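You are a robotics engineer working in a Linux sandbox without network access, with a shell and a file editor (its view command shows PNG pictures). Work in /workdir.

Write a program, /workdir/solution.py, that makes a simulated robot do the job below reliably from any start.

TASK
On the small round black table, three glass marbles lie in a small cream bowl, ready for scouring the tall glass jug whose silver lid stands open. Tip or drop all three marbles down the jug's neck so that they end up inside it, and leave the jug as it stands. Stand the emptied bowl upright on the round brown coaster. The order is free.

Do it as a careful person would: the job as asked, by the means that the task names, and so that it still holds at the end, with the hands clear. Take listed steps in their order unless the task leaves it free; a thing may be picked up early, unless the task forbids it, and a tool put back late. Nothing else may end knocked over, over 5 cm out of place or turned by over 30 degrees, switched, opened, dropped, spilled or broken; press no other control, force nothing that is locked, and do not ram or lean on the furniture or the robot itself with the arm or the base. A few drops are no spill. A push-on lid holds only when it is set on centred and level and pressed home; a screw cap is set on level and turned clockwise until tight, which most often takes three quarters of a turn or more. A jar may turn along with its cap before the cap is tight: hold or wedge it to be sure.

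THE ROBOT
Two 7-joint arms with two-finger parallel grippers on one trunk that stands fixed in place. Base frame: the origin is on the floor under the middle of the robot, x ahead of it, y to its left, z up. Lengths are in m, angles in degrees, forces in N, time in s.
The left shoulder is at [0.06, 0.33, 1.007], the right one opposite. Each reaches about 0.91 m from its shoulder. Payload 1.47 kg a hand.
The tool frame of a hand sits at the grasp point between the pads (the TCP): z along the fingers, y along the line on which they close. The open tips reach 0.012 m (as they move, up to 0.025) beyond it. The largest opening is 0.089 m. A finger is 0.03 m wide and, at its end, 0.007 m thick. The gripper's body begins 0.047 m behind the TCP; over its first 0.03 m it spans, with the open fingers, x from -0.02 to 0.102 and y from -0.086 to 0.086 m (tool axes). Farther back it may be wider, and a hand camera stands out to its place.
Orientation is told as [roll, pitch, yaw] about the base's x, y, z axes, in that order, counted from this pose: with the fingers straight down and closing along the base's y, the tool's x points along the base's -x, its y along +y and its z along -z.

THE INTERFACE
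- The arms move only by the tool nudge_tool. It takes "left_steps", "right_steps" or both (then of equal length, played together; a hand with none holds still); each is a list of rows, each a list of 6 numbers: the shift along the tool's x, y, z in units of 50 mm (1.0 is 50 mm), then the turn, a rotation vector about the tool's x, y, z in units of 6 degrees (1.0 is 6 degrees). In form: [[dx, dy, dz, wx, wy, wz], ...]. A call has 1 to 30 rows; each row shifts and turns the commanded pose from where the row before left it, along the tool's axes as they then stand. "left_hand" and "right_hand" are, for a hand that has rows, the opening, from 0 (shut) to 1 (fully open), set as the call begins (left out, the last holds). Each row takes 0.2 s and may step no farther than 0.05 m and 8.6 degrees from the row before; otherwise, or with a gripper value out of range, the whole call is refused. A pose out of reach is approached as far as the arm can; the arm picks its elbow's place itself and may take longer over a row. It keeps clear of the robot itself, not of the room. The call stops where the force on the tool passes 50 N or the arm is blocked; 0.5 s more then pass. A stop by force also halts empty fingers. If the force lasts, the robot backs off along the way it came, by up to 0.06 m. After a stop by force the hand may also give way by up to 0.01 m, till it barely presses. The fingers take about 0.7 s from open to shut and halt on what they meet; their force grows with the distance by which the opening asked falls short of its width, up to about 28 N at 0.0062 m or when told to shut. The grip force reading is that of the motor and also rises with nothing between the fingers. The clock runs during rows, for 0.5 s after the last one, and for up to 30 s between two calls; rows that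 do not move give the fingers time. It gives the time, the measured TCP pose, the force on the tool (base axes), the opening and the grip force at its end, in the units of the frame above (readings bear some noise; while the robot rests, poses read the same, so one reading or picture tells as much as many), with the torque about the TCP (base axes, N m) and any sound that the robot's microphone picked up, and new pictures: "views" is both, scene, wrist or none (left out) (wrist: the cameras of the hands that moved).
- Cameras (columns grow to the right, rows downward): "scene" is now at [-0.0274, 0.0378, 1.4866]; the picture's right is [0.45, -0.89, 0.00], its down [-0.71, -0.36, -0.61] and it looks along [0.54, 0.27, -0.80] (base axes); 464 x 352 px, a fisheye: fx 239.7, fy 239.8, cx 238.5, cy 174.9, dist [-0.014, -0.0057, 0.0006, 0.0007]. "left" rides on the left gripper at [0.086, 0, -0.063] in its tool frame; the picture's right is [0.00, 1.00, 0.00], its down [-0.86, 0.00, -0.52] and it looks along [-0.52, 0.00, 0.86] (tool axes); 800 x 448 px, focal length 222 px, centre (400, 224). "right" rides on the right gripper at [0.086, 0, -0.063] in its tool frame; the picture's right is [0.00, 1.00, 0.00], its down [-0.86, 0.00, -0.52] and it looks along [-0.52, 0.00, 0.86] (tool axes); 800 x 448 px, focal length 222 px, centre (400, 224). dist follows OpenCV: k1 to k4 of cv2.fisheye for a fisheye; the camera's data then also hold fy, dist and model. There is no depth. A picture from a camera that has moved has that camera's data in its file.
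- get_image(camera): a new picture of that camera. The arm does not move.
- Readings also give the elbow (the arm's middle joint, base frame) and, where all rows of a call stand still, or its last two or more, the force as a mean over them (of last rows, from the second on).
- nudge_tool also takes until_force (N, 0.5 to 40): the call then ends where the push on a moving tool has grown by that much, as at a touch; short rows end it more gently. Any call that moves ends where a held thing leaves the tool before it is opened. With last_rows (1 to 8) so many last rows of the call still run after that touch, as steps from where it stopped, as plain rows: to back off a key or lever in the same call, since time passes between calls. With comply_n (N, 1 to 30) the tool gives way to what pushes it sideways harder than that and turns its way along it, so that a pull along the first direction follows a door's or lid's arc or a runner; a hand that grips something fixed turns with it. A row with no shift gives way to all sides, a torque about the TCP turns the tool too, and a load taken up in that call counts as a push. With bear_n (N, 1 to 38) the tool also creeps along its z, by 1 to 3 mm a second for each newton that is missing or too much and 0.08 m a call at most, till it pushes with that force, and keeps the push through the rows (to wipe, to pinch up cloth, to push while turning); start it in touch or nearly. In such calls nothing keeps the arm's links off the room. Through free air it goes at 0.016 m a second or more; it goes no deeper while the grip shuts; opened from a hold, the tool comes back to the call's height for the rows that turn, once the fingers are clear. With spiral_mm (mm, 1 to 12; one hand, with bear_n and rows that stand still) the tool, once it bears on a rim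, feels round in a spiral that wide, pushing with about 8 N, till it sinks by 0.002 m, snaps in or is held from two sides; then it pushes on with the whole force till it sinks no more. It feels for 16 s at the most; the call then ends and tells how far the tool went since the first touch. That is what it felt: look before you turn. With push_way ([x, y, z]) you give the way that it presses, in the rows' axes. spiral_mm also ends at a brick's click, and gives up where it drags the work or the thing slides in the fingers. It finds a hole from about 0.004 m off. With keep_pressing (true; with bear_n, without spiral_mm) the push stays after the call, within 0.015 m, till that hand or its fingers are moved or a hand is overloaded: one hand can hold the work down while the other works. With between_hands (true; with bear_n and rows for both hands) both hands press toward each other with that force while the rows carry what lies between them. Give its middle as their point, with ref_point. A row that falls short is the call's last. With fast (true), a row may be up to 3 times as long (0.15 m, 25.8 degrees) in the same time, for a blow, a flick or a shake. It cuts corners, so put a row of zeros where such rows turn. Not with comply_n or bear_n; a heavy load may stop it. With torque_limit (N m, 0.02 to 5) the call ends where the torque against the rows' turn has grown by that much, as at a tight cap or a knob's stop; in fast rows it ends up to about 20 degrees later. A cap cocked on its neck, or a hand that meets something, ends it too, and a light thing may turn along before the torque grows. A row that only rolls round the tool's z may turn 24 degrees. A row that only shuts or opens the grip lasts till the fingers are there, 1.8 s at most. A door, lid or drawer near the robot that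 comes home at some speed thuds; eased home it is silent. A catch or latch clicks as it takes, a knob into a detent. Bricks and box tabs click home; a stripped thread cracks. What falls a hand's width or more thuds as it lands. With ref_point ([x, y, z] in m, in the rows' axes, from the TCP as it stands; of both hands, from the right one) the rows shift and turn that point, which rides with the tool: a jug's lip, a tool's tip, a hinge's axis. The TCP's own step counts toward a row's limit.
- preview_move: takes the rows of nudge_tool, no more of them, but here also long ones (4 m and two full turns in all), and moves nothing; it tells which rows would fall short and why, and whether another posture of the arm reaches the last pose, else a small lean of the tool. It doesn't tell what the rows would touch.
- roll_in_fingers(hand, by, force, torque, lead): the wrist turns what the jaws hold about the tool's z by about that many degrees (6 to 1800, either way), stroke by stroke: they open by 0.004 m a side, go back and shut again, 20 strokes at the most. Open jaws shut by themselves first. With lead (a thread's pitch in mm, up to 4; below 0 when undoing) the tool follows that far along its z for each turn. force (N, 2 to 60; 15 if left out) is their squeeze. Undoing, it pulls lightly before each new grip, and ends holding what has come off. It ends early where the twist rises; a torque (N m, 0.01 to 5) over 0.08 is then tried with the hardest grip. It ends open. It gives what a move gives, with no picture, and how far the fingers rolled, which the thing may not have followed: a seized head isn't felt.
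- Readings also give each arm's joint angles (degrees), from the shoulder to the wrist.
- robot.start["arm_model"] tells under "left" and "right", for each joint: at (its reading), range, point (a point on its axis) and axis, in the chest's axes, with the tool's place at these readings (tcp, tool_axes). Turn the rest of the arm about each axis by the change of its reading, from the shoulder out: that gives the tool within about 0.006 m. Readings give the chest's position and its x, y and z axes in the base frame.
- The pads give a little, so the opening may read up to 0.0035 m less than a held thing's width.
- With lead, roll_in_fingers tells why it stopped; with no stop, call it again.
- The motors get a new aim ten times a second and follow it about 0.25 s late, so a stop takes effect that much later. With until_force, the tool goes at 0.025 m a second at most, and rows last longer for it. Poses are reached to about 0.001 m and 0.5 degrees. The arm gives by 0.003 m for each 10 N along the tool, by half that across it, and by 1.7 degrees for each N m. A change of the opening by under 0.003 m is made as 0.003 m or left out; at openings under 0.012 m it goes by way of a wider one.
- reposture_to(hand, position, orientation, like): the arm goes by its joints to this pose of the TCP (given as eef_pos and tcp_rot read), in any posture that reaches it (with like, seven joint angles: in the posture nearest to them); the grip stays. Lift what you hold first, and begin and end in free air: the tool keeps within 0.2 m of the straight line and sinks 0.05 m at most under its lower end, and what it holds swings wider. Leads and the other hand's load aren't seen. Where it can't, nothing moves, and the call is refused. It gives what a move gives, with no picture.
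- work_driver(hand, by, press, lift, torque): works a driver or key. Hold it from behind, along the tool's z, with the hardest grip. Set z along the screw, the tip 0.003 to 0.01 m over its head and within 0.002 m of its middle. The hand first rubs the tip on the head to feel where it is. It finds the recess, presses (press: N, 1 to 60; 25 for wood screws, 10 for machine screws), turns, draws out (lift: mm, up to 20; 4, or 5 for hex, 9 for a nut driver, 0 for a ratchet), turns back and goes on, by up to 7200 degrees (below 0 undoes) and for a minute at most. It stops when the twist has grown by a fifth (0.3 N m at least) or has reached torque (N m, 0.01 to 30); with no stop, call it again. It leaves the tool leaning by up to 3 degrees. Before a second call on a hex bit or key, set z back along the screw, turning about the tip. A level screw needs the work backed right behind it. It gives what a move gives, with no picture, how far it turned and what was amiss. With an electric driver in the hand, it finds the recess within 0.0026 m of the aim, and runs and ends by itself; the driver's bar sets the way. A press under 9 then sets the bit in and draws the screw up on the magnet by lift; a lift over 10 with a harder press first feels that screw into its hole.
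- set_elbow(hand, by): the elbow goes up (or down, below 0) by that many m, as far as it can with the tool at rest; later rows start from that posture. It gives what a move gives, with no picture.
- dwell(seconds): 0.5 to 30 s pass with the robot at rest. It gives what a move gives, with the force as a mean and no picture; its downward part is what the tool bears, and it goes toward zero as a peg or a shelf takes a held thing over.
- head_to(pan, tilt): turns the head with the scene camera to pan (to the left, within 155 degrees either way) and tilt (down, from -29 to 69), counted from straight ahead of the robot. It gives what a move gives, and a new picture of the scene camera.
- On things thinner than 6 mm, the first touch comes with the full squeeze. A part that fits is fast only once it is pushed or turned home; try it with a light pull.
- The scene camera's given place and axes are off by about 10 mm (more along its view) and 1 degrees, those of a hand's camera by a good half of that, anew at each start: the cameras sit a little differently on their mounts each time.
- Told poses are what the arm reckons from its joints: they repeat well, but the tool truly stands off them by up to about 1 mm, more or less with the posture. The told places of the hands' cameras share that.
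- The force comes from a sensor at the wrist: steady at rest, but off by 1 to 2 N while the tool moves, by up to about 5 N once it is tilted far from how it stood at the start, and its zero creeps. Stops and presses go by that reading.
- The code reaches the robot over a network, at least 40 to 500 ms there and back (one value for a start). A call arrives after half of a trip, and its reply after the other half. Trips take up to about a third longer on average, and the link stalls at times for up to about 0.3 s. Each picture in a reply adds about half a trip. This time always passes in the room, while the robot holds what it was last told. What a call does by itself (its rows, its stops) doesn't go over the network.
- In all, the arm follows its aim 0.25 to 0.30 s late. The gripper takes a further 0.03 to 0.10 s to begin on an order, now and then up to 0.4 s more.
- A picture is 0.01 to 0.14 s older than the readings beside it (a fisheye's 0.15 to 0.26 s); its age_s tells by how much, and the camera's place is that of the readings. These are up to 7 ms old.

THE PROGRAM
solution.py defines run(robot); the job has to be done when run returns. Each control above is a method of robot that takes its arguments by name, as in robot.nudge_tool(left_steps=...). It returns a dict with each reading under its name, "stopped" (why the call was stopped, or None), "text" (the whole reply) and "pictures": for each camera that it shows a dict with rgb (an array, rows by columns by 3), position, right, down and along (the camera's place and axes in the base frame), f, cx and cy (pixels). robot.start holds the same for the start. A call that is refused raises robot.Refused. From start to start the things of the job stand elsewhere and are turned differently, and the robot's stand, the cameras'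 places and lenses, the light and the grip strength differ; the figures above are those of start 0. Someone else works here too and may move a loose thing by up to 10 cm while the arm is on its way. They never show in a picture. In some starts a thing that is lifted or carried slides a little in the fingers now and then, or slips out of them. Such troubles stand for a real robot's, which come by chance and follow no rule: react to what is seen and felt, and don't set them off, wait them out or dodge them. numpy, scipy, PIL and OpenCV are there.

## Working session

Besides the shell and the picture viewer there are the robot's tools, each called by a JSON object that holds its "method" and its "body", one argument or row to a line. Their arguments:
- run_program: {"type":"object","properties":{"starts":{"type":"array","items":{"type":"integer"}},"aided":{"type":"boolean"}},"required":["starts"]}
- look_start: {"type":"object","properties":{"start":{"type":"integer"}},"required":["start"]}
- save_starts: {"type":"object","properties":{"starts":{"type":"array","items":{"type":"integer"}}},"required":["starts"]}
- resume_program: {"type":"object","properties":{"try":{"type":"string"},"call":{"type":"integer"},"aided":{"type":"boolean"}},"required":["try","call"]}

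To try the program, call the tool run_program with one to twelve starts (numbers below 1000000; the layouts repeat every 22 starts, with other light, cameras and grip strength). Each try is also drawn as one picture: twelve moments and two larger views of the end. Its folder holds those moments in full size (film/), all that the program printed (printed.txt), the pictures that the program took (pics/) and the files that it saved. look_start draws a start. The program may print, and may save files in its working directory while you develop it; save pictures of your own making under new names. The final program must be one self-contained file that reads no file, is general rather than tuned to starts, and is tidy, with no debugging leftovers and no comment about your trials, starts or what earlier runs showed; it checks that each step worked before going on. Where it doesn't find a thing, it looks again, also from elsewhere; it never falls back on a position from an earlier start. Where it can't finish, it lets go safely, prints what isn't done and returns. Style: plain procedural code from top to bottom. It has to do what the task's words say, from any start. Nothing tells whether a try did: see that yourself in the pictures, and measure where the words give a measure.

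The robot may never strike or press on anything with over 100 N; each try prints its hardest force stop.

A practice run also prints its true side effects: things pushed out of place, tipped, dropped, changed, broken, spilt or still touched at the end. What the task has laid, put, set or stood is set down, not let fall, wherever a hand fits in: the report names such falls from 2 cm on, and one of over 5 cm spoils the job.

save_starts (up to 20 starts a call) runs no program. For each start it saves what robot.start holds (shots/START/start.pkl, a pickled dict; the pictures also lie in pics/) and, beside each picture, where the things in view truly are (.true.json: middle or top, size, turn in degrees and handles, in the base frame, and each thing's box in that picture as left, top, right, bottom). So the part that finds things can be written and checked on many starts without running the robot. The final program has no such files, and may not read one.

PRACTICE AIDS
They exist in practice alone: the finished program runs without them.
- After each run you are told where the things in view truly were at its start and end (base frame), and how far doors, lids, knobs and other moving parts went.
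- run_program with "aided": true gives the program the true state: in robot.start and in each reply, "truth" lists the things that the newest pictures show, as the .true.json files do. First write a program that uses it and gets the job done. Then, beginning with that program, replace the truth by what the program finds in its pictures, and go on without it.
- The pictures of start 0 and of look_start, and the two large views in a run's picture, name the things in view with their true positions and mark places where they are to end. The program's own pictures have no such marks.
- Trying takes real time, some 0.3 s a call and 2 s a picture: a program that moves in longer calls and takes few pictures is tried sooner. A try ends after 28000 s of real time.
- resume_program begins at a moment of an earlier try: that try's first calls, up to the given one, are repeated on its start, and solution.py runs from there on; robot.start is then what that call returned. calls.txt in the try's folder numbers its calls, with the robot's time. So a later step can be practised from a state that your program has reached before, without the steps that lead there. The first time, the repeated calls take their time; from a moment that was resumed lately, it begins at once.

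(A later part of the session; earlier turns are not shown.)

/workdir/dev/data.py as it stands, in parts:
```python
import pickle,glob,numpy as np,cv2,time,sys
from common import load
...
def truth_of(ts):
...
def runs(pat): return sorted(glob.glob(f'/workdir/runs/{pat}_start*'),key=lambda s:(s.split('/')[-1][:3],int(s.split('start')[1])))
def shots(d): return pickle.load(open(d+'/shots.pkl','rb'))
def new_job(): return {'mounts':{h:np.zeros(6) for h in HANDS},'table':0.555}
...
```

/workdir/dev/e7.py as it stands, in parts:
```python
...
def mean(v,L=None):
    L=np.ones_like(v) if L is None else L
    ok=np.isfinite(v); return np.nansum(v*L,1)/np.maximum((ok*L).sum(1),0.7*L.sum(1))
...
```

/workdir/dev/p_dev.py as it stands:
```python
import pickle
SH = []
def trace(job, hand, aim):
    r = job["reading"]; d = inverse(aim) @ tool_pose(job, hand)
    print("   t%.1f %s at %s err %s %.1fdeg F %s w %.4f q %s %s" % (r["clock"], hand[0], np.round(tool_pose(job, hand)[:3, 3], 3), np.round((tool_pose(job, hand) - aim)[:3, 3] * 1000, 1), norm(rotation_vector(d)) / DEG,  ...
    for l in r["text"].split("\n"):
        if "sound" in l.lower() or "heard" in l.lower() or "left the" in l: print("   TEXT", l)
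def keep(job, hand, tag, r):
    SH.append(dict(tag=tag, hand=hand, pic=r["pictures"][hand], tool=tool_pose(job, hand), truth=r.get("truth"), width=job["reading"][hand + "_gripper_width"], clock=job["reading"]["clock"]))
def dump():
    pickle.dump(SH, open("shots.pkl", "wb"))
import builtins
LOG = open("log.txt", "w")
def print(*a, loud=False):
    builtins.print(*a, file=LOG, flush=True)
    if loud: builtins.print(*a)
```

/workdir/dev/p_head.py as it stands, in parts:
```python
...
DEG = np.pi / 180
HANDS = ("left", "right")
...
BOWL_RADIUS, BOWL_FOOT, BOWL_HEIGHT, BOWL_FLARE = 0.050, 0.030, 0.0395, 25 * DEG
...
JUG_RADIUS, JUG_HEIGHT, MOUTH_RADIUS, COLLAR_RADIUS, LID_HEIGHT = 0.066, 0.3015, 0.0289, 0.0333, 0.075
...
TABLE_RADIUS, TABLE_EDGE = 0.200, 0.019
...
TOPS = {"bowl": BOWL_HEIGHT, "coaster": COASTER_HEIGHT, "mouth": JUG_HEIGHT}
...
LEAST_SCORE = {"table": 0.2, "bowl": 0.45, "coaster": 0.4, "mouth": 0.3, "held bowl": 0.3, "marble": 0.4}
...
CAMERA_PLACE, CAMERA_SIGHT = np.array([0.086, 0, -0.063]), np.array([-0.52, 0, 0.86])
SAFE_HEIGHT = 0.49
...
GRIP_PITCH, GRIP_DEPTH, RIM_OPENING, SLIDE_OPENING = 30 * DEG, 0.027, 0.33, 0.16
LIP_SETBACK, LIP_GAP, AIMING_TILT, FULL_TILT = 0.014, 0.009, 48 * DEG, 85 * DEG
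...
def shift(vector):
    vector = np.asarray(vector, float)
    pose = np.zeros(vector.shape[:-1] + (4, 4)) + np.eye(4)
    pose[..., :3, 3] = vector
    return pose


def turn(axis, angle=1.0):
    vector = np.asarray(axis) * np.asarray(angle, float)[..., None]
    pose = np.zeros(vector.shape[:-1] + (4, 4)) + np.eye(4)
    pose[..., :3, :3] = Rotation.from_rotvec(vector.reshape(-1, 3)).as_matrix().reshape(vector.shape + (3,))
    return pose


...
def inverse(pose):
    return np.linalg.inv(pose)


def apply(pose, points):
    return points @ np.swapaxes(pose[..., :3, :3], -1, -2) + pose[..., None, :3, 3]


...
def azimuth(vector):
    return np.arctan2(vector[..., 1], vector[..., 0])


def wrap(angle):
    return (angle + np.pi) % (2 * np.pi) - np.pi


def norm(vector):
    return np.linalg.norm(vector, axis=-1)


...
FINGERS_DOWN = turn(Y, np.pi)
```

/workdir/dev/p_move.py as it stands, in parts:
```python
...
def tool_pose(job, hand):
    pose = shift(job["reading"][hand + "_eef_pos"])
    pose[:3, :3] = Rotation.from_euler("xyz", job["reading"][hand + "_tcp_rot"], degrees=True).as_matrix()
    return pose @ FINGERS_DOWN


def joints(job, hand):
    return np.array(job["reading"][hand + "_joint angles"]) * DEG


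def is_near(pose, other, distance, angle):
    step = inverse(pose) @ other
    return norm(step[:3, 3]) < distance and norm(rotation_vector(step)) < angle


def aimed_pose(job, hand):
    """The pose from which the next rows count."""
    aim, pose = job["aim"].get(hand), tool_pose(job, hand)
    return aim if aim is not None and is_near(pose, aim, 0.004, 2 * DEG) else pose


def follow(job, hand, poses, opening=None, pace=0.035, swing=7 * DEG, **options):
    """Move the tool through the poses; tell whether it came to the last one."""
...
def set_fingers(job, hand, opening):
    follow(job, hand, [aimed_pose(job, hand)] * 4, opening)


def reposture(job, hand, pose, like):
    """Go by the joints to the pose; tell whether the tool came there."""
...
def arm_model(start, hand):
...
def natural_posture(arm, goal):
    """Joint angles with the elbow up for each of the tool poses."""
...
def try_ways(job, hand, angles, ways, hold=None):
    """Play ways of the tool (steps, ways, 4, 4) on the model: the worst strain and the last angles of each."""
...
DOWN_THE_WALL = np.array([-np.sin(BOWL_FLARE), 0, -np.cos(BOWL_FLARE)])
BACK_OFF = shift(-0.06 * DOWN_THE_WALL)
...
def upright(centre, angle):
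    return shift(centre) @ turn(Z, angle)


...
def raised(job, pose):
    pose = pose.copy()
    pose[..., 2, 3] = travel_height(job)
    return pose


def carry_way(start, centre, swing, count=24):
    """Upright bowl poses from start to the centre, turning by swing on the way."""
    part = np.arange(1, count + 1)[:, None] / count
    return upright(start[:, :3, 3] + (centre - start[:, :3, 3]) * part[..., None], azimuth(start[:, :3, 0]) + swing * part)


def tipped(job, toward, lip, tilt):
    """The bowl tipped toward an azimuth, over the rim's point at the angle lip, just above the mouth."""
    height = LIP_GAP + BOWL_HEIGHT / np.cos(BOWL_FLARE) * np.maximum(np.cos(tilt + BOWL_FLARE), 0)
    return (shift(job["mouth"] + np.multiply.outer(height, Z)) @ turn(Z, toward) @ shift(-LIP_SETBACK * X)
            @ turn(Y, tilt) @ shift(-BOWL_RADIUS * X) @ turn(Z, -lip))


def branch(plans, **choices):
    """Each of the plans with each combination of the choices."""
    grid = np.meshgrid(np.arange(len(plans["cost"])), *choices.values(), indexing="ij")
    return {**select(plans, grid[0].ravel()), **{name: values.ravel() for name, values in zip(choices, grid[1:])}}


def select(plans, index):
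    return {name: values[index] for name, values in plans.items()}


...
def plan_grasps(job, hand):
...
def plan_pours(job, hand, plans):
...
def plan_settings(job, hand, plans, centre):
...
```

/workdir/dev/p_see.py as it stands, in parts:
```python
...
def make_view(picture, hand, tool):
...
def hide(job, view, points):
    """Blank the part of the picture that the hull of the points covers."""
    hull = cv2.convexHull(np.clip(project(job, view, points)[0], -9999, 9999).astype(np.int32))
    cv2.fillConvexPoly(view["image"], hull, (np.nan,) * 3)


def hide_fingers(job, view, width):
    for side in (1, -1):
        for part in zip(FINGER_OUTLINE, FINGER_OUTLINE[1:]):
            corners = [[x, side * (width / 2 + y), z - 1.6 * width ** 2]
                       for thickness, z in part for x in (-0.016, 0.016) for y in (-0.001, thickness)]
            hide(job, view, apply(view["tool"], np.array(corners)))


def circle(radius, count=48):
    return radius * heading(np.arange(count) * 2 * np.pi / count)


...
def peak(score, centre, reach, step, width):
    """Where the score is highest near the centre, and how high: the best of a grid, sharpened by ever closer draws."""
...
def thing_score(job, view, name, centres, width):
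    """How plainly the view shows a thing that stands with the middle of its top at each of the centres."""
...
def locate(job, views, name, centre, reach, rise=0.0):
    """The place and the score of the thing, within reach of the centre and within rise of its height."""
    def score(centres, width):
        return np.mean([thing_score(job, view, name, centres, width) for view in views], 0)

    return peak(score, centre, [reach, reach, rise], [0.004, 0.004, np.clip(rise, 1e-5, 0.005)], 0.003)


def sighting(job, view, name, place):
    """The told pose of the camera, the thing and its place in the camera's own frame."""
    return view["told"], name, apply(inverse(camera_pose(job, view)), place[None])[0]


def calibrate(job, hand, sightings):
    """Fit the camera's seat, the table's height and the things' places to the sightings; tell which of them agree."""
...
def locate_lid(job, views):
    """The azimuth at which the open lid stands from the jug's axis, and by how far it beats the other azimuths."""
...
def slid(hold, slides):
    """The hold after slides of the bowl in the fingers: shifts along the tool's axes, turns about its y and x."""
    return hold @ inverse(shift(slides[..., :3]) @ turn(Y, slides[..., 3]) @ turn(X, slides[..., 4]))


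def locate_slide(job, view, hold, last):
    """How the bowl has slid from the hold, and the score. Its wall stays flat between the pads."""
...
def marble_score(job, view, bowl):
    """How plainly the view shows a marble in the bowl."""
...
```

```bash
cd /workdir/dev
cat > p_survey.py <<'EOF'


def viewpoints(job, hand, target, count):
    """Reachable, widely different poses (with postures) from which the hand's camera sees the target from above."""
    plans = branch({"cost": np.zeros(1)}, yaw=np.arange(18) * 20 * DEG, pitch=np.array([0, 20, 40]) * DEG,
                   roll=np.array([-28, 0, 28]) * DEG)
    poses = turn(Z, plans["yaw"]) @ turn(X, plans["roll"]) @ turn(Y, plans["pitch"]) @ FINGERS_DOWN
    sight = poses[:, :3, :3] @ CAMERA_SIGHT
    poses[:, :3, 3] = target + 0.25 * sight / sight[:, 2:] - poses[:, :3, :3] @ CAMERA_PLACE
    poses[:, 2, 3] = job["table"] + SAFE_HEIGHT
    postures = natural_posture(job["arms"][hand], poses)
    strain = try_ways(job, hand, postures, poses[None])[0]
    usable = np.flatnonzero(strain <= min(max(0.5, np.sort(strain)[12]), 99))
    chosen = [np.argmin(strain)]
    while len(chosen) < min(count, len(usable)):
        apart = poses[usable, None, :3] - poses[chosen, :3]
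        chosen.append(usable[np.argmax(np.min(norm(apart[..., 0]) + 3 * norm(apart[..., 2]), 1))])
    return sorted(zip(poses[chosen], postures[chosen]), key=lambda choice: choice[1][6])


def plan_job(job, hand):
    """The easiest way for the hand to do what is left of the job, or None."""
    plans = plan_grasps(job, hand)
    if not job["emptied"]:
        plans = plan_pours(job, hand, plans)
    plans = plan_settings(job, hand, plans, job["coaster"] + BOWL_HEIGHT * Z)
    return select(plans, 0) if len(plans["cost"]) else None


EOF
cat > p_main.py <<'EOF'
# ---------------------------------------------------------------- looking

class Setback(Exception):
    """A step didn't work out."""


def grip_width(job, hand):
    return job["reading"][hand + "_gripper_width"]


def look(job, hand):
    """A new view with the fingers blanked. A held bowl is measured in it, and then blanked too."""
    reply = job["robot"].get_image(camera=hand)
    keep(job, hand, sys._getframe(1).f_code.co_name, reply) #DEV
    view = make_view(reply["pictures"][hand], hand, tool_pose(job, hand))
    hide_fingers(job, view, grip_width(job, hand))
    if job["hold"] is not None:
        slide, score = locate_slide(job, view, job["first hold"], job["slide"])
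        view["shows bowl"] = score > LEAST_SCORE["held bowl"]
        if view["shows bowl"]:
            job["slide"], job["hold"] = slide, slid(job["first hold"], slide)
        bowl = view["tool"] @ inverse(job["hold"])
        view["shows marble"] = marble_score(job, view, bowl) > LEAST_SCORE["marble"]
        print("  hold %.2f" % score, (slide[:3] * 1000).round(1), (slide[3:] / DEG).round(1), "marble %.2f" % marble_score(job, view, bowl), "bowl", bowl[:3, 3].round(4)) #DEV
        hide(job, view, apply(bowl, np.r_[circle(BOWL_RADIUS + 0.002), circle(BOWL_FOOT) - BOWL_HEIGHT * Z]))
    return view


def spot(job, views, name):
    """Where the views show the thing, as far around its known place as someone may have moved it; or None."""
    place, score = locate(job, views, name, job[name], 0.11)
    print("  spot", name, len(views), "%.2f" % score, place.round(4), ((place - job[name]) * 1000).round(1)) #DEV
    return place if score > LEAST_SCORE[name] else None


def has_moved(job, view, name):
    place = spot(job, [view], name)
    return place is not None and norm(place - job[name]) > 0.012


def confirm(job, view, name):
    """Tell whether the view shows the thing at its known place, and refine that place."""
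    place = spot(job, [view], name)
    if place is None or norm(place - job[name]) > 0.012:
        return False
    job[name] = place
    return True


def see_table(job, views):
    def score(centres, width):
        return np.mean([thing_score(job, view, "table", centres, width) for view in views], 0)

    centre, plainness = peak(score, np.array([0.55, 0, 0.6]), [0.35, 0.5, 0.2], [0.02] * 3, 0.016)
    print("  table", centre.round(3), "%.2f" % plainness) #DEV
    if plainness > LEAST_SCORE["table"]:
        job["middle"], job["table"] = centre - TABLE_EDGE * Z, centre[2] - TABLE_EDGE
    return plainness > LEAST_SCORE["table"]


def find_table(job):
    """Find the table with both hands' cameras, and choose the nearer hand."""
    for step in ([0, 0, 0], [0.1, 0, 0.02], [0, 0.12, 0], [0, -0.24, 0], [-0.1, 0.12, 0]):
        for hand in HANDS[::1 if step[1] >= 0 else -1]:
            follow(job, hand, [shift(step) @ aimed_pose(job, hand)], 1)
        if see_table(job, [look(job, hand) for hand in HANDS]):
            job.update({name: job["middle"] + height * Z for name, height in TOPS.items()})
            job["hand"] = min(HANDS, key=lambda hand: norm(job["arms"][hand]["points"][0] - job["middle"]))
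            return
    raise Setback("the round table wasn't found")


def see_things(job, hand, views):
    """Find the things in the views ever more closely, and fit the camera's seat along with them."""
    for names, reach, rise in ((("bowl", "coaster"), 0.18, 0), (("mouth",), 0.18, 0), (TOPS, 0.02, 0.025), (TOPS, 0.004, 0.004)):
        job["sightings"] = [old for old in job["sightings"] if old[1] not in names]
        for name in names:
            centre = np.r_[(job["middle"] if reach > 0.1 else job[name])[:2], job["table"] + TOPS[name]]
            found = [(view, *locate(job, [view], name, centre, reach, rise)) for view in views]
            print("  ", name, [round(float(score), 2) for _, _, score in found]) #DEV
            found = [(view, place) for view, place, score in found if score > LEAST_SCORE[name]]
            if len(found) >= 3:
                job[name] = np.median([place for _, place in found], 0)
                job["sightings"] += [sighting(job, view, name, place) for view, place in found]
        if not job["sightings"]:
            raise Setback("nothing was found on the table")
        agreed = [name for (_, name, _), agrees in zip(job["sightings"], calibrate(job, hand, job["sightings"])) if agrees]
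    for name in TOPS:
        if agreed.count(name) < 3 and not (name == "coaster" and job["set down"]):
            raise Setback(f"the {name} wasn't seen clearly")


def survey(job, hand):
    """Put the other hand out of the way and look at the table from several sides."""
    other = HANDS[hand == "left"]
    shoulder = job["arms"][other]["points"][0]
    aside = shift(shoulder + [0.27, 0.22 * np.sign(shoulder[1]), 0.14]) @ FINGERS_DOWN
    if not reposture(job, other, aside, natural_posture(job["arms"][other], aside[None])[0]):
        raise Setback(f"the {other} hand didn't get out of the way")
    set_fingers(job, hand, 1)
    views = [look(job, hand) for pose, posture in viewpoints(job, hand, job["middle"] + 0.11 * Z, 5 + job["setbacks"])
             if reposture(job, hand, pose, posture)]
    if len(views) < 3 or not see_table(job, views):
        job["hand"], job["middle"] = other, None
        raise Setback("the table wasn't seen from above")
    job["sightings"] = []
    see_things(job, hand, views)
    job["lid"], margin = locate_lid(job, views)
    print("survey", hand, "table %.4f" % job["table"], *[(n, job[n].round(4).tolist()) for n in TOPS], "lid %.0f %.1f" % (job["lid"] / DEG, margin), "mount", (job["mounts"][hand] * 1000).round(1)) #DEV
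    if margin < 1:
        raise Setback("the jug's lid wasn't seen clearly")


def choose_plan(job):
    """Survey the table and plan the job, with the other hand if that has it much easier."""
    survey(job, job["hand"])
    plans = {hand: plan_job(job, hand) for hand in HANDS}
    costs = {hand: plan["cost"] + 0.5 * (hand != job["hand"]) for hand, plan in plans.items() if plan}
    print("costs", job["hand"], costs) #DEV
    if costs and min(costs, key=costs.get) != job["hand"]:
        job["hand"] = min(costs, key=costs.get)
        survey(job, job["hand"])
        plans[job["hand"]] = plan_job(job, job["hand"])
    if plans[job["hand"]] is None:
        raise Setback("no way for the arm was found")
    return plans[job["hand"]]


# ---------------------------------------------------------------- handling the bowl

def check_grip(job, hand):
    if not 0.003 < grip_width(job, hand) < 0.013:
        job["hold"] = None
        raise Setback("the bowl isn't in the fingers")


def held_bowl(job, hand):
    return aimed_pose(job, hand) @ inverse(job["hold"])


def held_plan(job, hand):
    """The present state as the root for plans."""
    return {"cost": np.zeros(1), "bowl": held_bowl(job, hand)[None], "hold": job["hold"][None], "angles": joints(job, hand)[None]}


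def carry(job, hand, bowls):
    """Move the held bowl through the poses."""
    arrived = follow(job, hand, np.array(bowls) @ job["hold"])
    check_grip(job, hand)
    if not arrived:
        raise Setback("the arm was held up with the bowl")


def carry_over(job, hand, goal, swing):
    """Carry the bowl over the top of the jug to above the goal."""
    carry(job, hand, carry_way(held_bowl(job, hand)[None], raised(job, goal)[:3, 3], swing, 12)[:, 0])


def rise(job, hand):
    """Go straight up to where the hand clears the jug, with a held bowl upright."""
    if job["hold"] is not None:
        bowl = raised(job, held_bowl(job, hand))
        follow(job, hand, np.array([bowl, upright(bowl[:3, 3], azimuth(bowl[:3, 0]))]) @ job["hold"])
    else:
        pose = aimed_pose(job, hand)
        follow(job, hand, [shift(max(job["table"] + SAFE_HEIGHT - pose[2, 3], 0) * Z) @ pose])


def let_go(job, hand, hold):
    """Open the fingers a little and draw them off the wall of the standing bowl."""
    job["hold"] = None
    set_fingers(job, hand, RIM_OPENING)
    follow(job, hand, [aimed_pose(job, hand) @ inverse(hold) @ BACK_OFF @ hold])


def find_again(job, hand, name):
    """Carry the bowl around over the table, and find the jug and the named thing anew."""
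    views = [look(job, hand)]
    for place in job["middle"] + circle(0.09, 4):
        plans = branch(held_plan(job, hand), swing=np.linspace(-45, 45, 7) * DEG)
        goal = raised(job, shift(place))
        strain = try_ways(job, hand, plans["angles"], carry_way(plans["bowl"], goal[:3, 3], plans["swing"], 12) @ job["hold"])[0]
        if strain.min() < 100:
            carry_over(job, hand, goal, plans["swing"][np.argmin(strain + 0.2 * abs(plans["swing"]))])
            views.append(look(job, hand))
    for thing in {"mouth", name}:
        place = spot(job, views, thing)
        if place is None:
            raise Setback(f"the {thing} wasn't found again")
        job[thing] = place
    lid, margin = locate_lid(job, views)
    print("  lid %.0f %.1f" % (lid / DEG, margin)) #DEV
    if margin > 1:
        job["lid"] = lid


def take_bowl(job, hand, plan):
    """Pinch the bowl's wall, with one finger inside, and lift it over the top of the jug."""
    hold, standing = plan["hold"], upright(job["bowl"], plan["grasp"])
    if not reposture(job, hand, raised(job, standing) @ BACK_OFF @ hold, plan["posture"]):
        raise Setback("the hand didn't get over the bowl")
    view = look(job, hand)
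    if has_moved(job, view, "bowl") or has_moved(job, view, "mouth"):
        raise Setback("something was moved")
    if not follow(job, hand, [standing @ BACK_OFF @ hold], RIM_OPENING):
        raise Setback("the hand didn't get down to the bowl")
    view = look(job, hand)
    if not confirm(job, view, "bowl"):
        raise Setback("the bowl isn't where it stood")
    place = locate(job, [view], "bowl", job["bowl"], 0.004, 0.01)[0]
    calibrate(job, hand, job["sightings"] + [sighting(job, view, "bowl", place)])
    print("refit", hand, "table %.4f" % job["table"], *[(n, job[n].round(4).tolist()) for n in TOPS], "mount", (job["mounts"][hand] * 1000).round(1)) #DEV
    standing = upright(job["bowl"], plan["grasp"])
    if not follow(job, hand, [standing @ BACK_OFF @ hold, standing @ shift(-0.010 * DOWN_THE_WALL) @ hold], until_force=5):
        let_go(job, hand, hold)
        raise Setback("a finger met something on its way into the bowl")
    set_fingers(job, hand, SLIDE_OPENING)
    follow(job, hand, [standing @ hold], pace=0.002, until_force=3)
    set_fingers(job, hand, 0)
    if not 0.003 < grip_width(job, hand) < 0.013:
        let_go(job, hand, hold)
        raise Setback("the fingers didn't close on the bowl's wall")
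    job.update({"hold": hold, "first hold": hold, "slide": np.zeros(5)})
    carry(job, hand, [shift(0.03 * Z) @ held_bowl(job, hand)])
    if not look(job, hand)["shows bowl"]:
        lower_bowl(job, hand, standing)
        raise Setback("the bowl doesn't hang in the fingers as it should")
    carry(job, hand, [raised(job, standing)])


def aim_at_mouth(job, hand):
    """Bring the half tipped bowl to just above the mouth, by sight; give the plan that it follows."""
    plans = plan_pours(job, hand, held_plan(job, hand))
    onward = plan_settings(job, hand, plans, job["coaster"] + BOWL_HEIGHT * Z)
    if not len(plans["cost"]):
        raise Setback("no way to tip the bowl was found")
    plan = select(onward if len(onward["cost"]) else plans, 0)
    print("pour", {k: float(np.round(v / DEG)) for k, v in plan.items() if np.ndim(v) == 0}, plan["cost"]) #DEV
    carry_over(job, hand, tipped(job, plan["toward"], plan["lip"], 0.0), plan["pour_swing"])
    if not confirm(job, look(job, hand), "mouth"):
        known = job["mouth"]
        job["lost"] = "mouth"
        raise Setback("the jug isn't where it stood")
    tilts = np.linspace(0, AIMING_TILT, 9)
    for _ in range(4):
        carry(job, hand, shift(0.02 * Z) @ tipped(job, plan["toward"], plan["lip"], tilts))
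        view = look(job, hand)
        if not (view["shows bowl"] and confirm(job, view, "mouth")):
            job["lost"] = "mouth"
            raise Setback("the bowl and the jug's mouth weren't seen together")
        tilts = tilts[-1:]
        if is_near(held_bowl(job, hand), shift(0.02 * Z) @ tipped(job, plan["toward"], plan["lip"], AIMING_TILT), 0.004, 4 * DEG):
            break
    return plan


def pour(job, hand):
    """Tip the bowl slowly over the mouth, and see that it has become empty."""
    plan = aim_at_mouth(job, hand)
    tilts = np.linspace(AIMING_TILT, FULL_TILT + 5 * DEG * job["tipped"], 30)
    job["tipped"] = True
    way = tipped(job, plan["toward"], plan["lip"], np.r_[tilts, [tilts[-1]] * 6])
    carry(job, hand, way)
    carry(job, hand, shift(0.025 * Z) @ tipped(job, plan["toward"], plan["lip"], np.linspace(tilts[-1], 0, 14)))
    view = look(job, hand)
    job["emptied"] = view["shows bowl"] and not view["shows marble"]
    rise(job, hand)
    if not job["emptied"]:
        raise Setback("the bowl wasn't seen to be empty")


def hover_over(job, hand, centre):
    """Carry the bowl to high over the centre, turned so that it can be set down there; give that pose."""
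    plans = plan_settings(job, hand, held_plan(job, hand), centre)
    if not len(plans["cost"]):
        raise Setback("no way to set the bowl down was found")
    standing = upright(centre, plans["setting"][0])
    print("setting", plans["setting"][0] / DEG, plans["set_swing"][0] / DEG, plans["cost"][0]) #DEV
    carry_over(job, hand, standing, plans["set_swing"][0])
    return standing


def lower_bowl(job, hand, standing):
    """Lower the bowl until it touches, and let go of it."""
    carry(job, hand, [shift(0.025 * Z) @ standing])
    follow(job, hand, [shift(-0.025 * Z) @ standing @ job["hold"]], pace=0.002, until_force=3)
    check_grip(job, hand)
    print("touch %.1f" % ((held_bowl(job, hand)[2, 3] - standing[2, 3]) * 1000)) #DEV
    if not job["reading"]["stopped"] or held_bowl(job, hand)[2, 3] > standing[2, 3] + 0.018:
        raise Setback("the bowl didn't touch down where it should")
    let_go(job, hand, job["hold"])


def stand_on_coaster(job, hand):
    """Set the bowl down on the coaster, by sight, and see that it stands there."""
    angle = azimuth(hover_over(job, hand, job["coaster"] + BOWL_HEIGHT * Z)[:3, 0])
    view = look(job, hand)
    if has_moved(job, view, "mouth") or not confirm(job, view, "coaster"):
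        job["lost"] = "coaster"
        raise Setback("the coaster or the jug isn't where it stood")
    carry(job, hand, [upright(job["coaster"] + (BOWL_HEIGHT + 0.14) * Z, angle)])
    if not confirm(job, look(job, hand), "coaster"):
        job["lost"] = "coaster"
        raise Setback("the coaster isn't where it lay")
    carry(job, hand, [upright(job["coaster"] + (BOWL_HEIGHT + 0.04) * Z, angle)])
    if has_moved(job, look(job, hand), "coaster"):
        job["lost"] = "coaster"
        raise Setback("the coaster was moved")
    job["bowl"] = job["coaster"] + BOWL_HEIGHT * Z
    lower_bowl(job, hand, upright(job["bowl"], angle))
    job["set down"] = True
    near = look(job, hand)
    rise(job, hand)
    if not confirm(job, near, "bowl") or has_moved(job, look(job, hand), "coaster"):
        raise Setback("the bowl wasn't seen to stand on the coaster")


def put_aside(job, hand):
    """Stand the bowl on a free spot of the table."""
    spots = np.r_[[job["bowl"]], job["middle"] + circle(0.11, 8)]
    spots[:, 2] = job["table"] + BOWL_HEIGHT
    for centre in spots[norm((spots - job["mouth"])[:, :2]) > JUG_RADIUS + BOWL_RADIUS + 0.01]:
        try:
            if job["hold"] is not None:
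                lower_bowl(job, hand, hover_over(job, hand, centre))
        except Setback as setback:
            print(f"Setback: {setback}.")
        rise(job, hand)


# ---------------------------------------------------------------- the job

def do_job(job):
    """Do the steps that are left."""
    if job["middle"] is None:
        find_table(job)
    if job["hold"] is None:
        plan = choose_plan(job)
        if job["emptied"] and job["set down"] and norm((job["bowl"] - job["coaster"])[:2]) < 0.012:
            return
        take_bowl(job, job["hand"], plan)
    elif job["lost"]:
        find_again(job, job["hand"], job["lost"])
    job["lost"] = None
    if not job["emptied"]:
        pour(job, job["hand"])
    stand_on_coaster(job, job["hand"])


def run(robot):
    job = {"robot": robot, "reading": robot.start, "aim": {}, "arms": {hand: arm_model(robot.start, hand) for hand in HANDS},
           "mounts": {hand: np.zeros(6) for hand in HANDS}, "hand": None, "middle": None, "lid": 0.0, "hold": None,
           "lost": None, "tipped": False, "emptied": False, "set down": False}
    for job["setbacks"] in range(8):
        try:
            do_job(job)
            print("Done: the marbles are in the jug and the bowl stands on the coaster.", loud=True)
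            dump() #DEV
            return
        except Setback as setback:
            print(f"Setback: {setback}.", loud=True)
            if job["hand"]:
                rise(job, job["hand"])
    if job["hold"] is not None:
        put_aside(job, job["hand"])
    if not job["emptied"]:
        print("Not done: the marbles aren't known to be in the jug.", loud=True)
    print("Not done: the bowl isn't known to stand on the coaster.", loud=True)
    dump() #DEV
EOF
sed -i 's/^import pickle$/import pickle, sys/' p_dev.py
cat > build.sh <<'EOF'
cd /workdir/dev; cat p_head.py p_dev.py p_move.py p_see.py p_survey.py p_main.py > ../solution.py; python -c "import ast;ast.parse(open('/workdir/solution.py').read())"
EOF
sh build.sh
cat > e13.py <<'EOF'
from data import *
exec(''.join(l for l in open('p_see.py')))
exec(open('p_survey.py').read()); exec(open('p_main.py').read())
for d in runs('007'):
    SH=shots(d); T=truth_of(SH[0]['truth']); T.update(truth_of(SH[2]['truth'])); hand=SH[0]['hand']
    job=new_job(); V=[make_view(s['pic'],hand,s['tool']) for s in SH if s['tag']=='survey']
    for v in V: hide_fingers(job,v,0.089)
    t=time.time(); see_table(job,V); job.update({n:job['middle']+h*Z for n,h in TOPS.items()}); job['sightings']=[]; job['set down']=False
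    see_things(job,hand,V); a,m=locate_lid(job,V)
    print('==',d[-2:],'table %.1f'%((job['table']-.555)*1000),*[f'{n} {((job[n]-T[n])[:2]*1000).round(1)}' for n in TOPS],'lid %.0f %.1f'%(wrap(a-T['lid'])/DEG,m),'%.1fs'%(time.time()-t),flush=True)
EOF
python e13.py > e13.txt 2>&1; grep == e13.txt; grep -v misses e13.txt | head -24; tail -5 e13.txt
```

```text
== 25 table 2.2 bowl [-0.  -0.1] coaster [-0.4  0.4] mouth [-0.9 -0.6] lid 0 5.5 5.1s
== 27 table 1.4 bowl [-0.2 -1.1] coaster [ 0.9 -1. ] mouth [ 1.  -1.1] lid 0 4.4 4.5s
== 29 table 0.3 bowl [1.4 0.9] coaster [0.4 1.5] mouth [-0.2 -0.5] lid -0 4.5 4.6s
== 31 table 1.4 bowl [ 0.7 -0.1] coaster [-0.6  1. ] mouth [-0.5 -0.4] lid -0 4.3 4.6s
== 33 table -1.6 bowl [1.5 1.9] coaster [0.1 1.3] mouth [0.3 0.7] lid -0 4.2 4.5s
== 34 table 2.9 bowl [0.9 0.1] coaster [0.1 0. ] mouth [ 2.1 -1.9] lid -0 3.6 4.5s
== 36 table 0.7 bowl [1.2 1.3] coaster [-0.1  0.5] mouth [0.  0.3] lid 0 5.5 4.4s
== 40 table -1.3 bowl [-0.6 -2. ] coaster [-0.3 -0.8] mouth [-0.8 -0. ] lid 0 5.5 4.6s
== 43 table 0.8 bowl [0.1 1.4] coaster [0.2 0.7] mouth [0.4 0.4] lid 1 5.2 4.5s
== 46 table 2.5 bowl [0.3 1.2] coaster [0.3 0.6] mouth [ 0.4 -1.3] lid 0 3.7 4.3s
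  table [0.466 0.007 0.577] 0.36
   bowl [0.9, 0.83, 0.87, 0.79, 0.88]
   coaster [0.78, 0.76, 0.75, 0.3, 0.77]
   mouth [0.45, 0.43, 0.46, 0.44, 0.47]
   bowl [0.94, 0.89, 0.93, 0.88, 0.94]
   coaster [0.81, 0.8, 0.8, 0.3, 0.8]
   mouth [0.58, 0.68, 0.66, 0.6, 0.57]
   bowl [0.94, 0.89, 0.93, 0.88, 0.94]
   coaster [0.81, 0.8, 0.8, 0.3, 0.8]
   mouth [0.58, 0.68, 0.66, 0.6, 0.57]
== 25 table 2.2 bowl [-0.  -0.1] coaster [-0.4  0.4] mouth [-0.9 -0.6] lid 0 5.5 5.1s
  table [0.432 0.03  0.582] 0.37
   bowl [0.94, 0.87, 0.87, 0.92, 0.64]
   coaster [0.92, 0.82, 0.93, 0.93, 0.94]
   mouth [0.67, 0.7, 0.73, 0.77, 0.57]
   bowl [0.94, 0.88, 0.87, 0.93, 0.65]
   coaster [0.92, 0.82, 0.93, 0.93, 0.94]
   mouth [0.67, 0.73, 0.75, 0.8, 0.57]
   bowl [0.94, 0.88, 0.87, 0.93, 0.65]
   coaster [0.92, 0.82, 0.93, 0.93, 0.94]
   mouth [0.67, 0.73, 0.75, 0.8, 0.57]
== 27 table 1.4 bowl [-0.2 -1.1] coaster [ 0.9 -1. ] mouth [ 1.  -1.1] lid 0 4.4 4.5s
  table [ 0.479 -0.013  0.587] 0.35
   bowl [0.98, 0.95, 0.97, 0.99, 0.96]
   bowl [0.99, 0.82, 0.97, 0.98, 0.98]
   coaster [0.82, 0.82, 0.84, 0.79, 0.83]
   mouth [0.68, 0.62, 0.54, 0.44, 0.68]
   misses ['bowl', 'bowl', 'bowl', 'bowl', 'bowl', 'coaster', 'coaster', 'coaster', 'coaster', 'coaster', 'mouth', 'mouth', 'mouth', 'mouth', 'mouth'] [0.5 3.7 0.6 0.2 0.2 0.1 0.7 0.3 0.1 0.2 2.2 0.1 2.4 4.2 0.2]
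== 46 table 2.5 bowl [0.3 1.2] coaster [0.3 0.6] mouth [ 0.4 -1.3] lid 0 3.7 4.3s
```

```bash
cd /workdir/dev
python - <<'EOF'
s=open('p_main.py').read()
a=s.index('def spot('); b=s.index('def see_table')
s=s[:a]+'''def spot(job, views, name):
    """Search as far around the thing's known place as someone may have moved it: its place and the score."""
    place, score = locate(job, views, name, job[name], 0.11)
    print("  spot", name, len(views), "%.2f" % score, place.round(4), ((place - job[name]) * 1000).round(1)) #DEV
    return place, score


def check_place(job, view, name, may_be_hidden=False):
    """Refine the thing's place from the view; raise a setback if it isn't there."""
    place, score = spot(job, [view], name)
    if score > LEAST_SCORE[name] and norm(place - job[name]) < 0.012:
        job[name] = place
    elif score > LEAST_SCORE[name] + 0.15 or not may_be_hidden:
        job["lost"] = name
        raise Setback(f"the {name} isn't seen where it was")


'''+s[b:]
s=s.replace('''        place = spot(job, views, thing)
        if place is None:
''','''        place, score = spot(job, views, thing)
        if score < LEAST_SCORE[thing]:
''')
s=s.replace('''    if has_moved(job, view, "bowl") or has_moved(job, view, "mouth"):
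        raise Setback("something was moved")
''','''    check_place(job, view, "bowl", True)
    check_place(job, view, "mouth", True)
''')
s=s.replace('''    if not confirm(job, view, "bowl"):
        raise Setback("the bowl isn't where it stood")
''','''    check_place(job, view, "bowl")
''')
s=s.replace('''    if not confirm(job, look(job, hand), "mouth"):
        known = job["mouth"]
        job["lost"] = "mouth"
        raise Setback("the jug isn't where it stood")
''','''    check_place(job, look(job, hand), "mouth", job["searched"])
''')
s=s.replace('''        if not (view["shows bowl"] and confirm(job, view, "mouth")):
            job["lost"] = "mouth"
            raise Setback("the bowl and the jug's mouth weren't seen together")
''','''        check_place(job, view, "mouth", job["searched"])
''')
a=s.index('    view = look(job, hand)\n    if has_moved(job, view, "mouth") or not'); b=s.index('    job["bowl"] = job["coaster"] + BOWL_HEIGHT * Z\n    lower')
s=s[:a]+'''    view = look(job, hand)
    check_place(job, view, "mouth", True)
    check_place(job, view, "coaster", job["searched"])
    for height, may_be_hidden in ((0.14, job["searched"]), (0.04, True)):
        carry(job, hand, [upright(job["coaster"] + (BOWL_HEIGHT + height) * Z, angle)])
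        check_place(job, look(job, hand), "coaster", may_be_hidden)
'''+s[b:]
s=s.replace('''    near = look(job, hand)
    rise(job, hand)
    if not confirm(job, near, "bowl") or has_moved(job, look(job, hand), "coaster"):
        raise Setback("the bowl wasn't seen to stand on the coaster")
''','''    check_place(job, look(job, hand), "bowl")
    rise(job, hand)
    check_place(job, look(job, hand), "coaster", True)
''')
s=s.replace('''    if job["hold"] is None:
        plan = choose_plan(job)''','''    job["searched"] = job["hold"] is not None
    if job["hold"] is None:
        plan = choose_plan(job)''')
s=s.replace('''    elif job["lost"]:
        find_again(job, job["hand"], job["lost"])
    job["lost"] = None
''','''    else:
        find_again(job, job["hand"])
''')
s=s.replace('''        job["lost"] = name
''','').replace('"lost": None, ','')
s=s.replace('def find_again(job, hand, name):','def find_again(job, hand):').replace("find the jug and the named thing anew","find the jug and the coaster anew")
s=s.replace('''    for thing in {"mouth", name}:
        place, score = spot(job, views, thing)
        if score < LEAST_SCORE[thing]:
            raise Setback(f"the {thing} wasn't found again")
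        job[thing] = place
''','''    for name in ("mouth", "coaster"):
        place, score = spot(job, views, name)
        if score < LEAST_SCORE[name] - 0.05:
            raise Setback(f"the {name} wasn't found again")
        job[name] = place
''')
open('p_main.py','w').write(s)
EOF
sh build.sh; grep -n "has_moved\|confirm(" p_main.py
```

```text
(no output)
```

{"method": "run_program", "body": {
  "starts": [100,101]
}}

```text
start 100: the program ran to its end; ended at 94 s after 49 calls; force stops 0; side effects: none; picture: runs/008_start100/film.png
truly, at the start (base frame, m): marble middle [0.474, -0.098, 0.57], turned -50.0 degrees; claret jug middle [0.439, 0.107, 0.705], turned -61.0 degrees; marble middle [0.47, -0.072, 0.57], turned -50.0 degrees; marble middle [0.448, -0.09, 0.57], turned -50.0 degrees; small cream bowl middle [0.464, -0.087, 0.576], turned -50.0 degrees; leather coaster middle [0.585, -0.027, 0.558], turned -76.0 degrees; claret jug lid middle [0.458, 0.074, 0.891], turned to 100.0 degrees (shut 0.0, open 100.0)
truly, at the end (base frame, m): claret jug middle [0.439, 0.107, 0.705], turned -61.0 degrees; small cream bowl middle [0.585, -0.032, 0.582], turned 0.0 degrees; leather coaster middle [0.585, -0.027, 0.558], turned -76.0 degrees; claret jug lid middle [0.457, 0.075, 0.891], turned to 100.0 degrees (shut 0.0, open 100.0)
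truly, parts that move: claret jug lid turns from 0 (shut) to 100 (open) degrees: 100 at the start, 100 to 100 on the way, 100 at the end
Done: the marbles are in the jug and the bowl stands on the coaster.

start 101: the program ran to its end; ended at 85 s after 49 calls; force stops 0; side effects: none; picture: runs/008_start101/film.png
truly, at the start (base frame, m): marble middle [0.473, -0.057, 0.57], turned -49.0 degrees; claret jug middle [0.518, 0.144, 0.705], turned -1.0 degrees; marble middle [0.468, -0.031, 0.57], turned -49.0 degrees; marble middle [0.447, -0.049, 0.57], turned -49.0 degrees; small cream bowl middle [0.463, -0.046, 0.576], turned -49.0 degrees; leather coaster middle [0.638, 0.007, 0.558], turned -144.0 degrees; claret jug lid middle [0.555, 0.143, 0.891], turned to 100.0 degrees (shut 0.0, open 100.0)
truly, at the end (base frame, m): claret jug middle [0.518, 0.144, 0.705], turned -1.0 degrees; small cream bowl middle [0.64, 0.002, 0.582], turned -44.0 degrees; leather coaster middle [0.638, 0.007, 0.558], turned -144.0 degrees; claret jug lid middle [0.555, 0.143, 0.891], turned to 100.0 degrees (shut 0.0, open 100.0)
truly, parts that move: claret jug lid turns from 0 (shut) to 100 (open) degrees: 100 at the start, 100 to 100 on the way, 100 at the end
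Done: the marbles are in the jug and the bowl stands on the coaster.
```

```bash
cd /workdir; cut -c1-210 runs/008_start100/log.txt
```

```text
   t0.8 l at [0.376 0.111 1.14 ] err [-0.1  0.1  0. ] 0.0deg F [0.0, -0.1, 0.0] w 0.0888 q [49, -17, -12, 105, -3, 91, -142] 
   t1.7 r at [ 0.333 -0.206  1.159] err [0. 0. 0.] 0.1deg F [-0.3, -0.1, 0.0] w 0.0888 q [68, -37, -26, 113, -16, 100, -137] 
  table [0.485 0.02  0.599] 0.43
   t8.9 r at [ 0.33  -0.55   1.147] err [0.1 0.1 0.3] 0.3deg F [-0.5, -0.3, 0.5] w 0.0888 q [-39, -23, 0, 110, 0, 93, 141] 
   t10.4 l at [0.376 0.111 1.14 ] err [0. 0. 0.] 0.0deg F [-0.1, -0.3, 0.3] w 0.0888 q [49, -17, -12, 105, -3, 91, -142] 
   t12.3 l at [0.522 0.123 1.069] err [ 0.5  0.1 -0.7] 0.1deg F [0.0, -0.2, 0.1] w 0.0888 q [0, 24, 7, 77, 37, 106, -161] 
   t14.2 l at [0.42 0.02 1.07] err [-0.2  0.3 -0. ] 0.1deg F [-0.3, 0.2, 0.6] w 0.0888 q [35, -1, 6, 101, 0, 80, -139] 
   t16.8 l at [0.523 0.123 1.07 ] err [-0.1  0.9 -0. ] 0.3deg F [0.1, 0.3, 0.1] w 0.0888 q [16, -2, -10, 114, 50, 71, -62] 
   t20.5 l at [ 0.448 -0.083  1.07 ] err [ 0.   0.  -0.1] 0.1deg F [-0.1, -0.2, -0.2] w 0.0888 q [71, 30, -10, 70, -39, 99, 72] 
   t22.9 l at [0.438 0.145 1.07 ] err [-0.3 -0.   0.1] 0.2deg F [0.2, -0.2, -0.1] w 0.0888 q [24, -32, 2, 140, 4, 44, 82] 
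  table [0.499 0.028 0.594] 0.39
   bowl [0.74, 0.98, 0.92, 0.99, 0.33]
   coaster [0.88, 0.89, 0.89, 0.9, 0.89]
   misses ['bowl', 'bowl', 'bowl', 'bowl', 'coaster', 'coaster', 'coaster', 'coaster', 'coaster'] [0.4 0.3 0.  0.3 0.9 0.4 1.  0.4 0.4]
   mouth [0.55, 0.43, 0.37, 0.41, 0.49]
   misses ['bowl', 'bowl', 'bowl', 'bowl', 'coaster', 'coaster', 'coaster', 'coaster', 'coaster', 'mouth', 'mouth', 'mouth', 'mouth', 'mouth'] [ 0.3  0.2  0.   0.3  0.8  0.5  0.7  0.4  0.4  1.3  0.2  3.8 15.2  
   bowl [0.74, 0.98, 0.92, 0.99, 0.28]
   coaster [0.88, 0.89, 0.89, 0.9, 0.89]
   mouth [0.67, 0.63, 0.52, 0.55, 0.63]
   misses ['bowl', 'bowl', 'bowl', 'bowl', 'coaster', 'coaster', 'coaster', 'coaster', 'coaster', 'mouth', 'mouth', 'mouth', 'mouth', 'mouth'] [0.2 0.1 0.1 0.1 0.7 0.3 0.3 0.4 0.3 0.3 0.2 0.4 3.1 0.1]
   bowl [0.74, 0.98, 0.92, 0.99, 0.28]
   coaster [0.88, 0.89, 0.89, 0.9, 0.89]
   mouth [0.64, 0.62, 0.52, 0.55, 0.63]
   misses ['bowl', 'bowl', 'bowl', 'bowl', 'coaster', 'coaster', 'coaster', 'coaster', 'coaster', 'mouth', 'mouth', 'mouth', 'mouth', 'mouth'] [0.2 0.2 0.1 0.2 0.9 0.3 0.3 0.3 0.5 1.2 0.1 0.4 5.1 0. ]
survey left table 0.5517 ('bowl', [0.4636, -0.0872, 0.5912]) ('coaster', [0.5856, -0.0264, 0.5567]) ('mouth', [0.433, 0.12, 0.8532]) lid 298 4.7 mount [-2.1 -3.6 13.5 -3.6 -3.7  4.7]
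costs left {'left': np.float64(0.6368303640234239), 'right': np.float64(3.2784943269978104)}
   t31.3 l at [ 0.406 -0.127  1.049] err [ 0.9  0.7 -0.1] 0.2deg F [0.1, 0.0, 0.1] w 0.0888 q [58, 0, 3, 114, -40, 44, 28] 
  spot bowl 1 0.97 [ 0.4634 -0.0864  0.5912] [-0.2  0.9  0. ]
  spot mouth 1 0.45 [0.4338 0.1256 0.8534] [0.8 5.6 0.2]
   t35.5 l at [ 0.404 -0.128  0.648] err [-0.6  0.2  0.4] 0.4deg F [-0.2, 0.0, -0.3] w 0.0287 q [68, 50, -12, 107, -99, 19, 100] 
  spot bowl 1 0.47 [ 0.4686 -0.086   0.5914] [5.2 0.4 0.2]
   misses ['bowl', 'bowl', 'bowl', 'bowl', 'coaster', 'coaster', 'coaster', 'coaster', 'coaster', 'mouth', 'mouth', 'mouth', 'mouth', 'mouth', 'bowl'] [0.2 0.3 0.1 0.1 0.6 0.3 0.4 0.4 0.3 1.9 0.2 0.6 2.3 0.2 0.
refit left table 0.5553 ('bowl', [0.4639, -0.086, 0.5948]) ('coaster', [0.5845, -0.0257, 0.5603]) ('mouth', [0.4336, 0.1191, 0.8568]) mount [-0.2 -1.4 16.5 -0.1 -6.7  4. ]
   t38.7 l at [ 0.421 -0.113  0.607] err [0.1 0.2 0.9] 0.4deg F [-0.2, 0.0, 0.1] w 0.0287 q [65, 56, -12, 103, -108, 18, 108] 
   t40.4 l at [ 0.421 -0.113  0.607] err [-0.   0.2  0.9] 0.4deg F [-0.1, 0.1, 0.1] w 0.0139 q [65, 56, -12, 103, -108, 18, 108] 
   t42.2 l at [ 0.425 -0.111  0.598] err [ 0.1 -0.2  0.9] 0.4deg F [0.0, 0.0, 0.0] w 0.0139 q [64, 58, -12, 102, -109, 18, 109] 
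   t43.9 l at [ 0.425 -0.11   0.598] err [0.2 0.  1.2] 0.4deg F [0.6, 0.2, 0.9] w 0.0079 q [64, 58, -12, 102, -109, 18, 109] 
   t44.7 l at [ 0.423 -0.11   0.626] err [-1.3  1.  -0.8] 0.2deg F [-0.2, 0.9, -1.8] w 0.0079 q [66, 53, -13, 105, -107, 17, 107] 
  hold 0.89 [ 1.5 -0.2  0.9] [0.  0.6] marble 0.60 bowl [ 0.4638 -0.086   0.6244]
   t48.0 l at [ 0.422 -0.11   0.999] err [-1.5 -0.4  0.7] 0.3deg F [0.1, 0.2, -1.4] w 0.0079 q [59, 2, -3, 120, -44, 36, 31] 
pour {'cost': 39.0, 'toward': 258.0, 'lip': 126.0, 'long_way': 0.0, 'pour_swing': -87.0, 'setting': 270.0, 'set_swing': 137.0} 0.680206747325031
   t53.6 l at [0.42  0.22  0.999] err [-0.8 -1.   1.1] 0.3deg F [0.1, -0.3, -1.7] w 0.0079 q [85, -64, -68, 133, -23, 69, -109] 
  hold 0.72 [-3.5 -0.7  1.4] [ 1.4 -0.1] marble 0.59 bowl [0.4492 0.1821 0.9946]
  spot mouth 1 0.62 [0.4334 0.1193 0.8568] [-0.2  0.2 -0. ]
   t56.9 l at [0.41  0.19  0.962] err [-1.  -0.4  0.8] 0.3deg F [0.1, 0.0, -1.5] w 0.0079 q [91, -31, -55, 133, -36, 74, -90] 
  hold 0.76 [-0.5  0.3  1.3] [0.3 0.2] marble 0.58 bowl [0.4394 0.1646 0.9367]
  spot mouth 1 0.64 [0.4331 0.1195 0.8567] [-0.3  0.1 -0.1]
   t64.2 l at [0.403 0.143 0.95 ] err [-0.5 -0.9  1.8] 0.2deg F [-0.4, 0.1, -1.1] w 0.0079 q [103, 11, -56, 119, -29, 84, -88] 
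   TEXT heard: thud, thud, thud, thud
   t66.0 l at [0.403 0.143 0.95 ] err [-0.7 -0.7  1.6] 0.2deg F [-0.4, 0.0, -1.1] w 0.0079 q [103, 11, -56, 119, -29, 84, -88] 
   t69.6 l at [0.418 0.22  0.935] err [-1.  -1.   1.2] 0.2deg F [0.2, 0.0, -1.1] w 0.0079 q [86, -67, -77, 139, -31, 62, -110] 
  hold 0.71 [-3.1 -0.5 -0.1] [ 2.4 -0.4] marble 0.23 bowl [0.4467 0.182  0.9315]
   t71.3 l at [0.418 0.22  1.   ] err [-1.  -0.6  1.3] 0.3deg F [-0.1, -0.1, -1.6] w 0.0079 q [84, -66, -67, 134, -26, 69, -108] 
setting 270.0 138.1980373465622 0.20779537034481135
   t77.0 l at [ 0.58  -0.074  1.001] err [-0.8 -1.6  2.3] 0.5deg F [-0.1, 0.2, -1.4] w 0.0079 q [60, 36, -15, 69, -29, 75, 49] 
  hold 0.88 [-1.1  0.7  1.2] [0.5 0.3] marble 0.34 bowl [ 0.5852 -0.0282  0.9978]
  spot mouth 1 0.21 [0.3886 0.2289 0.8567] [-44.5 109.5  -0. ]
  spot coaster 1 0.90 [ 0.5847 -0.0259  0.5603] [ 0.2 -0.1 -0. ]
   t80.1 l at [ 0.579 -0.074  0.745] err [ 0.1 -2.4  1.9] 0.2deg F [-0.1, -0.2, -1.5] w 0.0079 q [59, 54, -16, 82, -34, 48, 68] 
  hold 0.83 [-1.2 -0.3  2.3] [0.  0.3] marble 0.31 bowl [ 0.585  -0.0269  0.7412]
  spot coaster 1 0.86 [ 0.585  -0.0261  0.5603] [ 0.3 -0.3 -0. ]
   t82.0 l at [ 0.578 -0.076  0.645] err [-0.4 -2.6  1.5] 0.2deg F [0.3, 0.0, -1.7] w 0.0079 q [59, 68, -16, 74, -35, 43, 73] 
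  hold 0.74 [-1.1  0.2  2.3] [0.1 0.5] marble 0.33 bowl [ 0.5846 -0.0292  0.6411]
  spot coaster 1 0.45 [ 0.5852 -0.0268  0.5603] [ 0.2 -0.7  0. ]
   t83.6 l at [ 0.579 -0.076  0.632] err [ 0.2 -2.4  2.5] 0.2deg F [0.2, 0.2, -1.1] w 0.0079 q [59, 70, -16, 73, -35, 42, 73] 
   t87.6 l at [ 0.578 -0.077  0.605] err [-0.1 -3.  25.6] 0.1deg F [0.0, -0.3, 0.4] w 0.0079 q [58, 74, -16, 69, -34, 42, 74] stopped in row 17 (left hand): the force on the tool changed by as much as was asked
touch 0.7
   t89.2 l at [ 0.578 -0.076  0.605] err [0.  0.1 0. ] 0.0deg F [0.1, 0.0, 0.1] w 0.0290 q [58, 74, -16, 69, -34, 42, 74] 
   t90.3 l at [ 0.578 -0.101  0.658] err [-0.8  1.4 -0.8] 0.1deg F [-0.4, 0.6, -0.6] w 0.0290 q [59, 69, -15, 68, -33, 48, 70] 
  spot bowl 1 0.89 [ 0.5852 -0.0301  0.5998] [ 0.1 -3.3  0. ]
   t93.6 l at [ 0.578 -0.1    1.044] err [-0.4  2.5 -1.1] 0.3deg F [0.1, 0.2, -0.2] w 0.0290 q [60, 40, -15, 58, -29, 81, 46] 
  spot coaster 1 0.21 [ 0.5702 -0.0171  0.5603] [-15.    9.7  -0. ]
Done: the marbles are in the jug and the bowl stands on the coaster.
```

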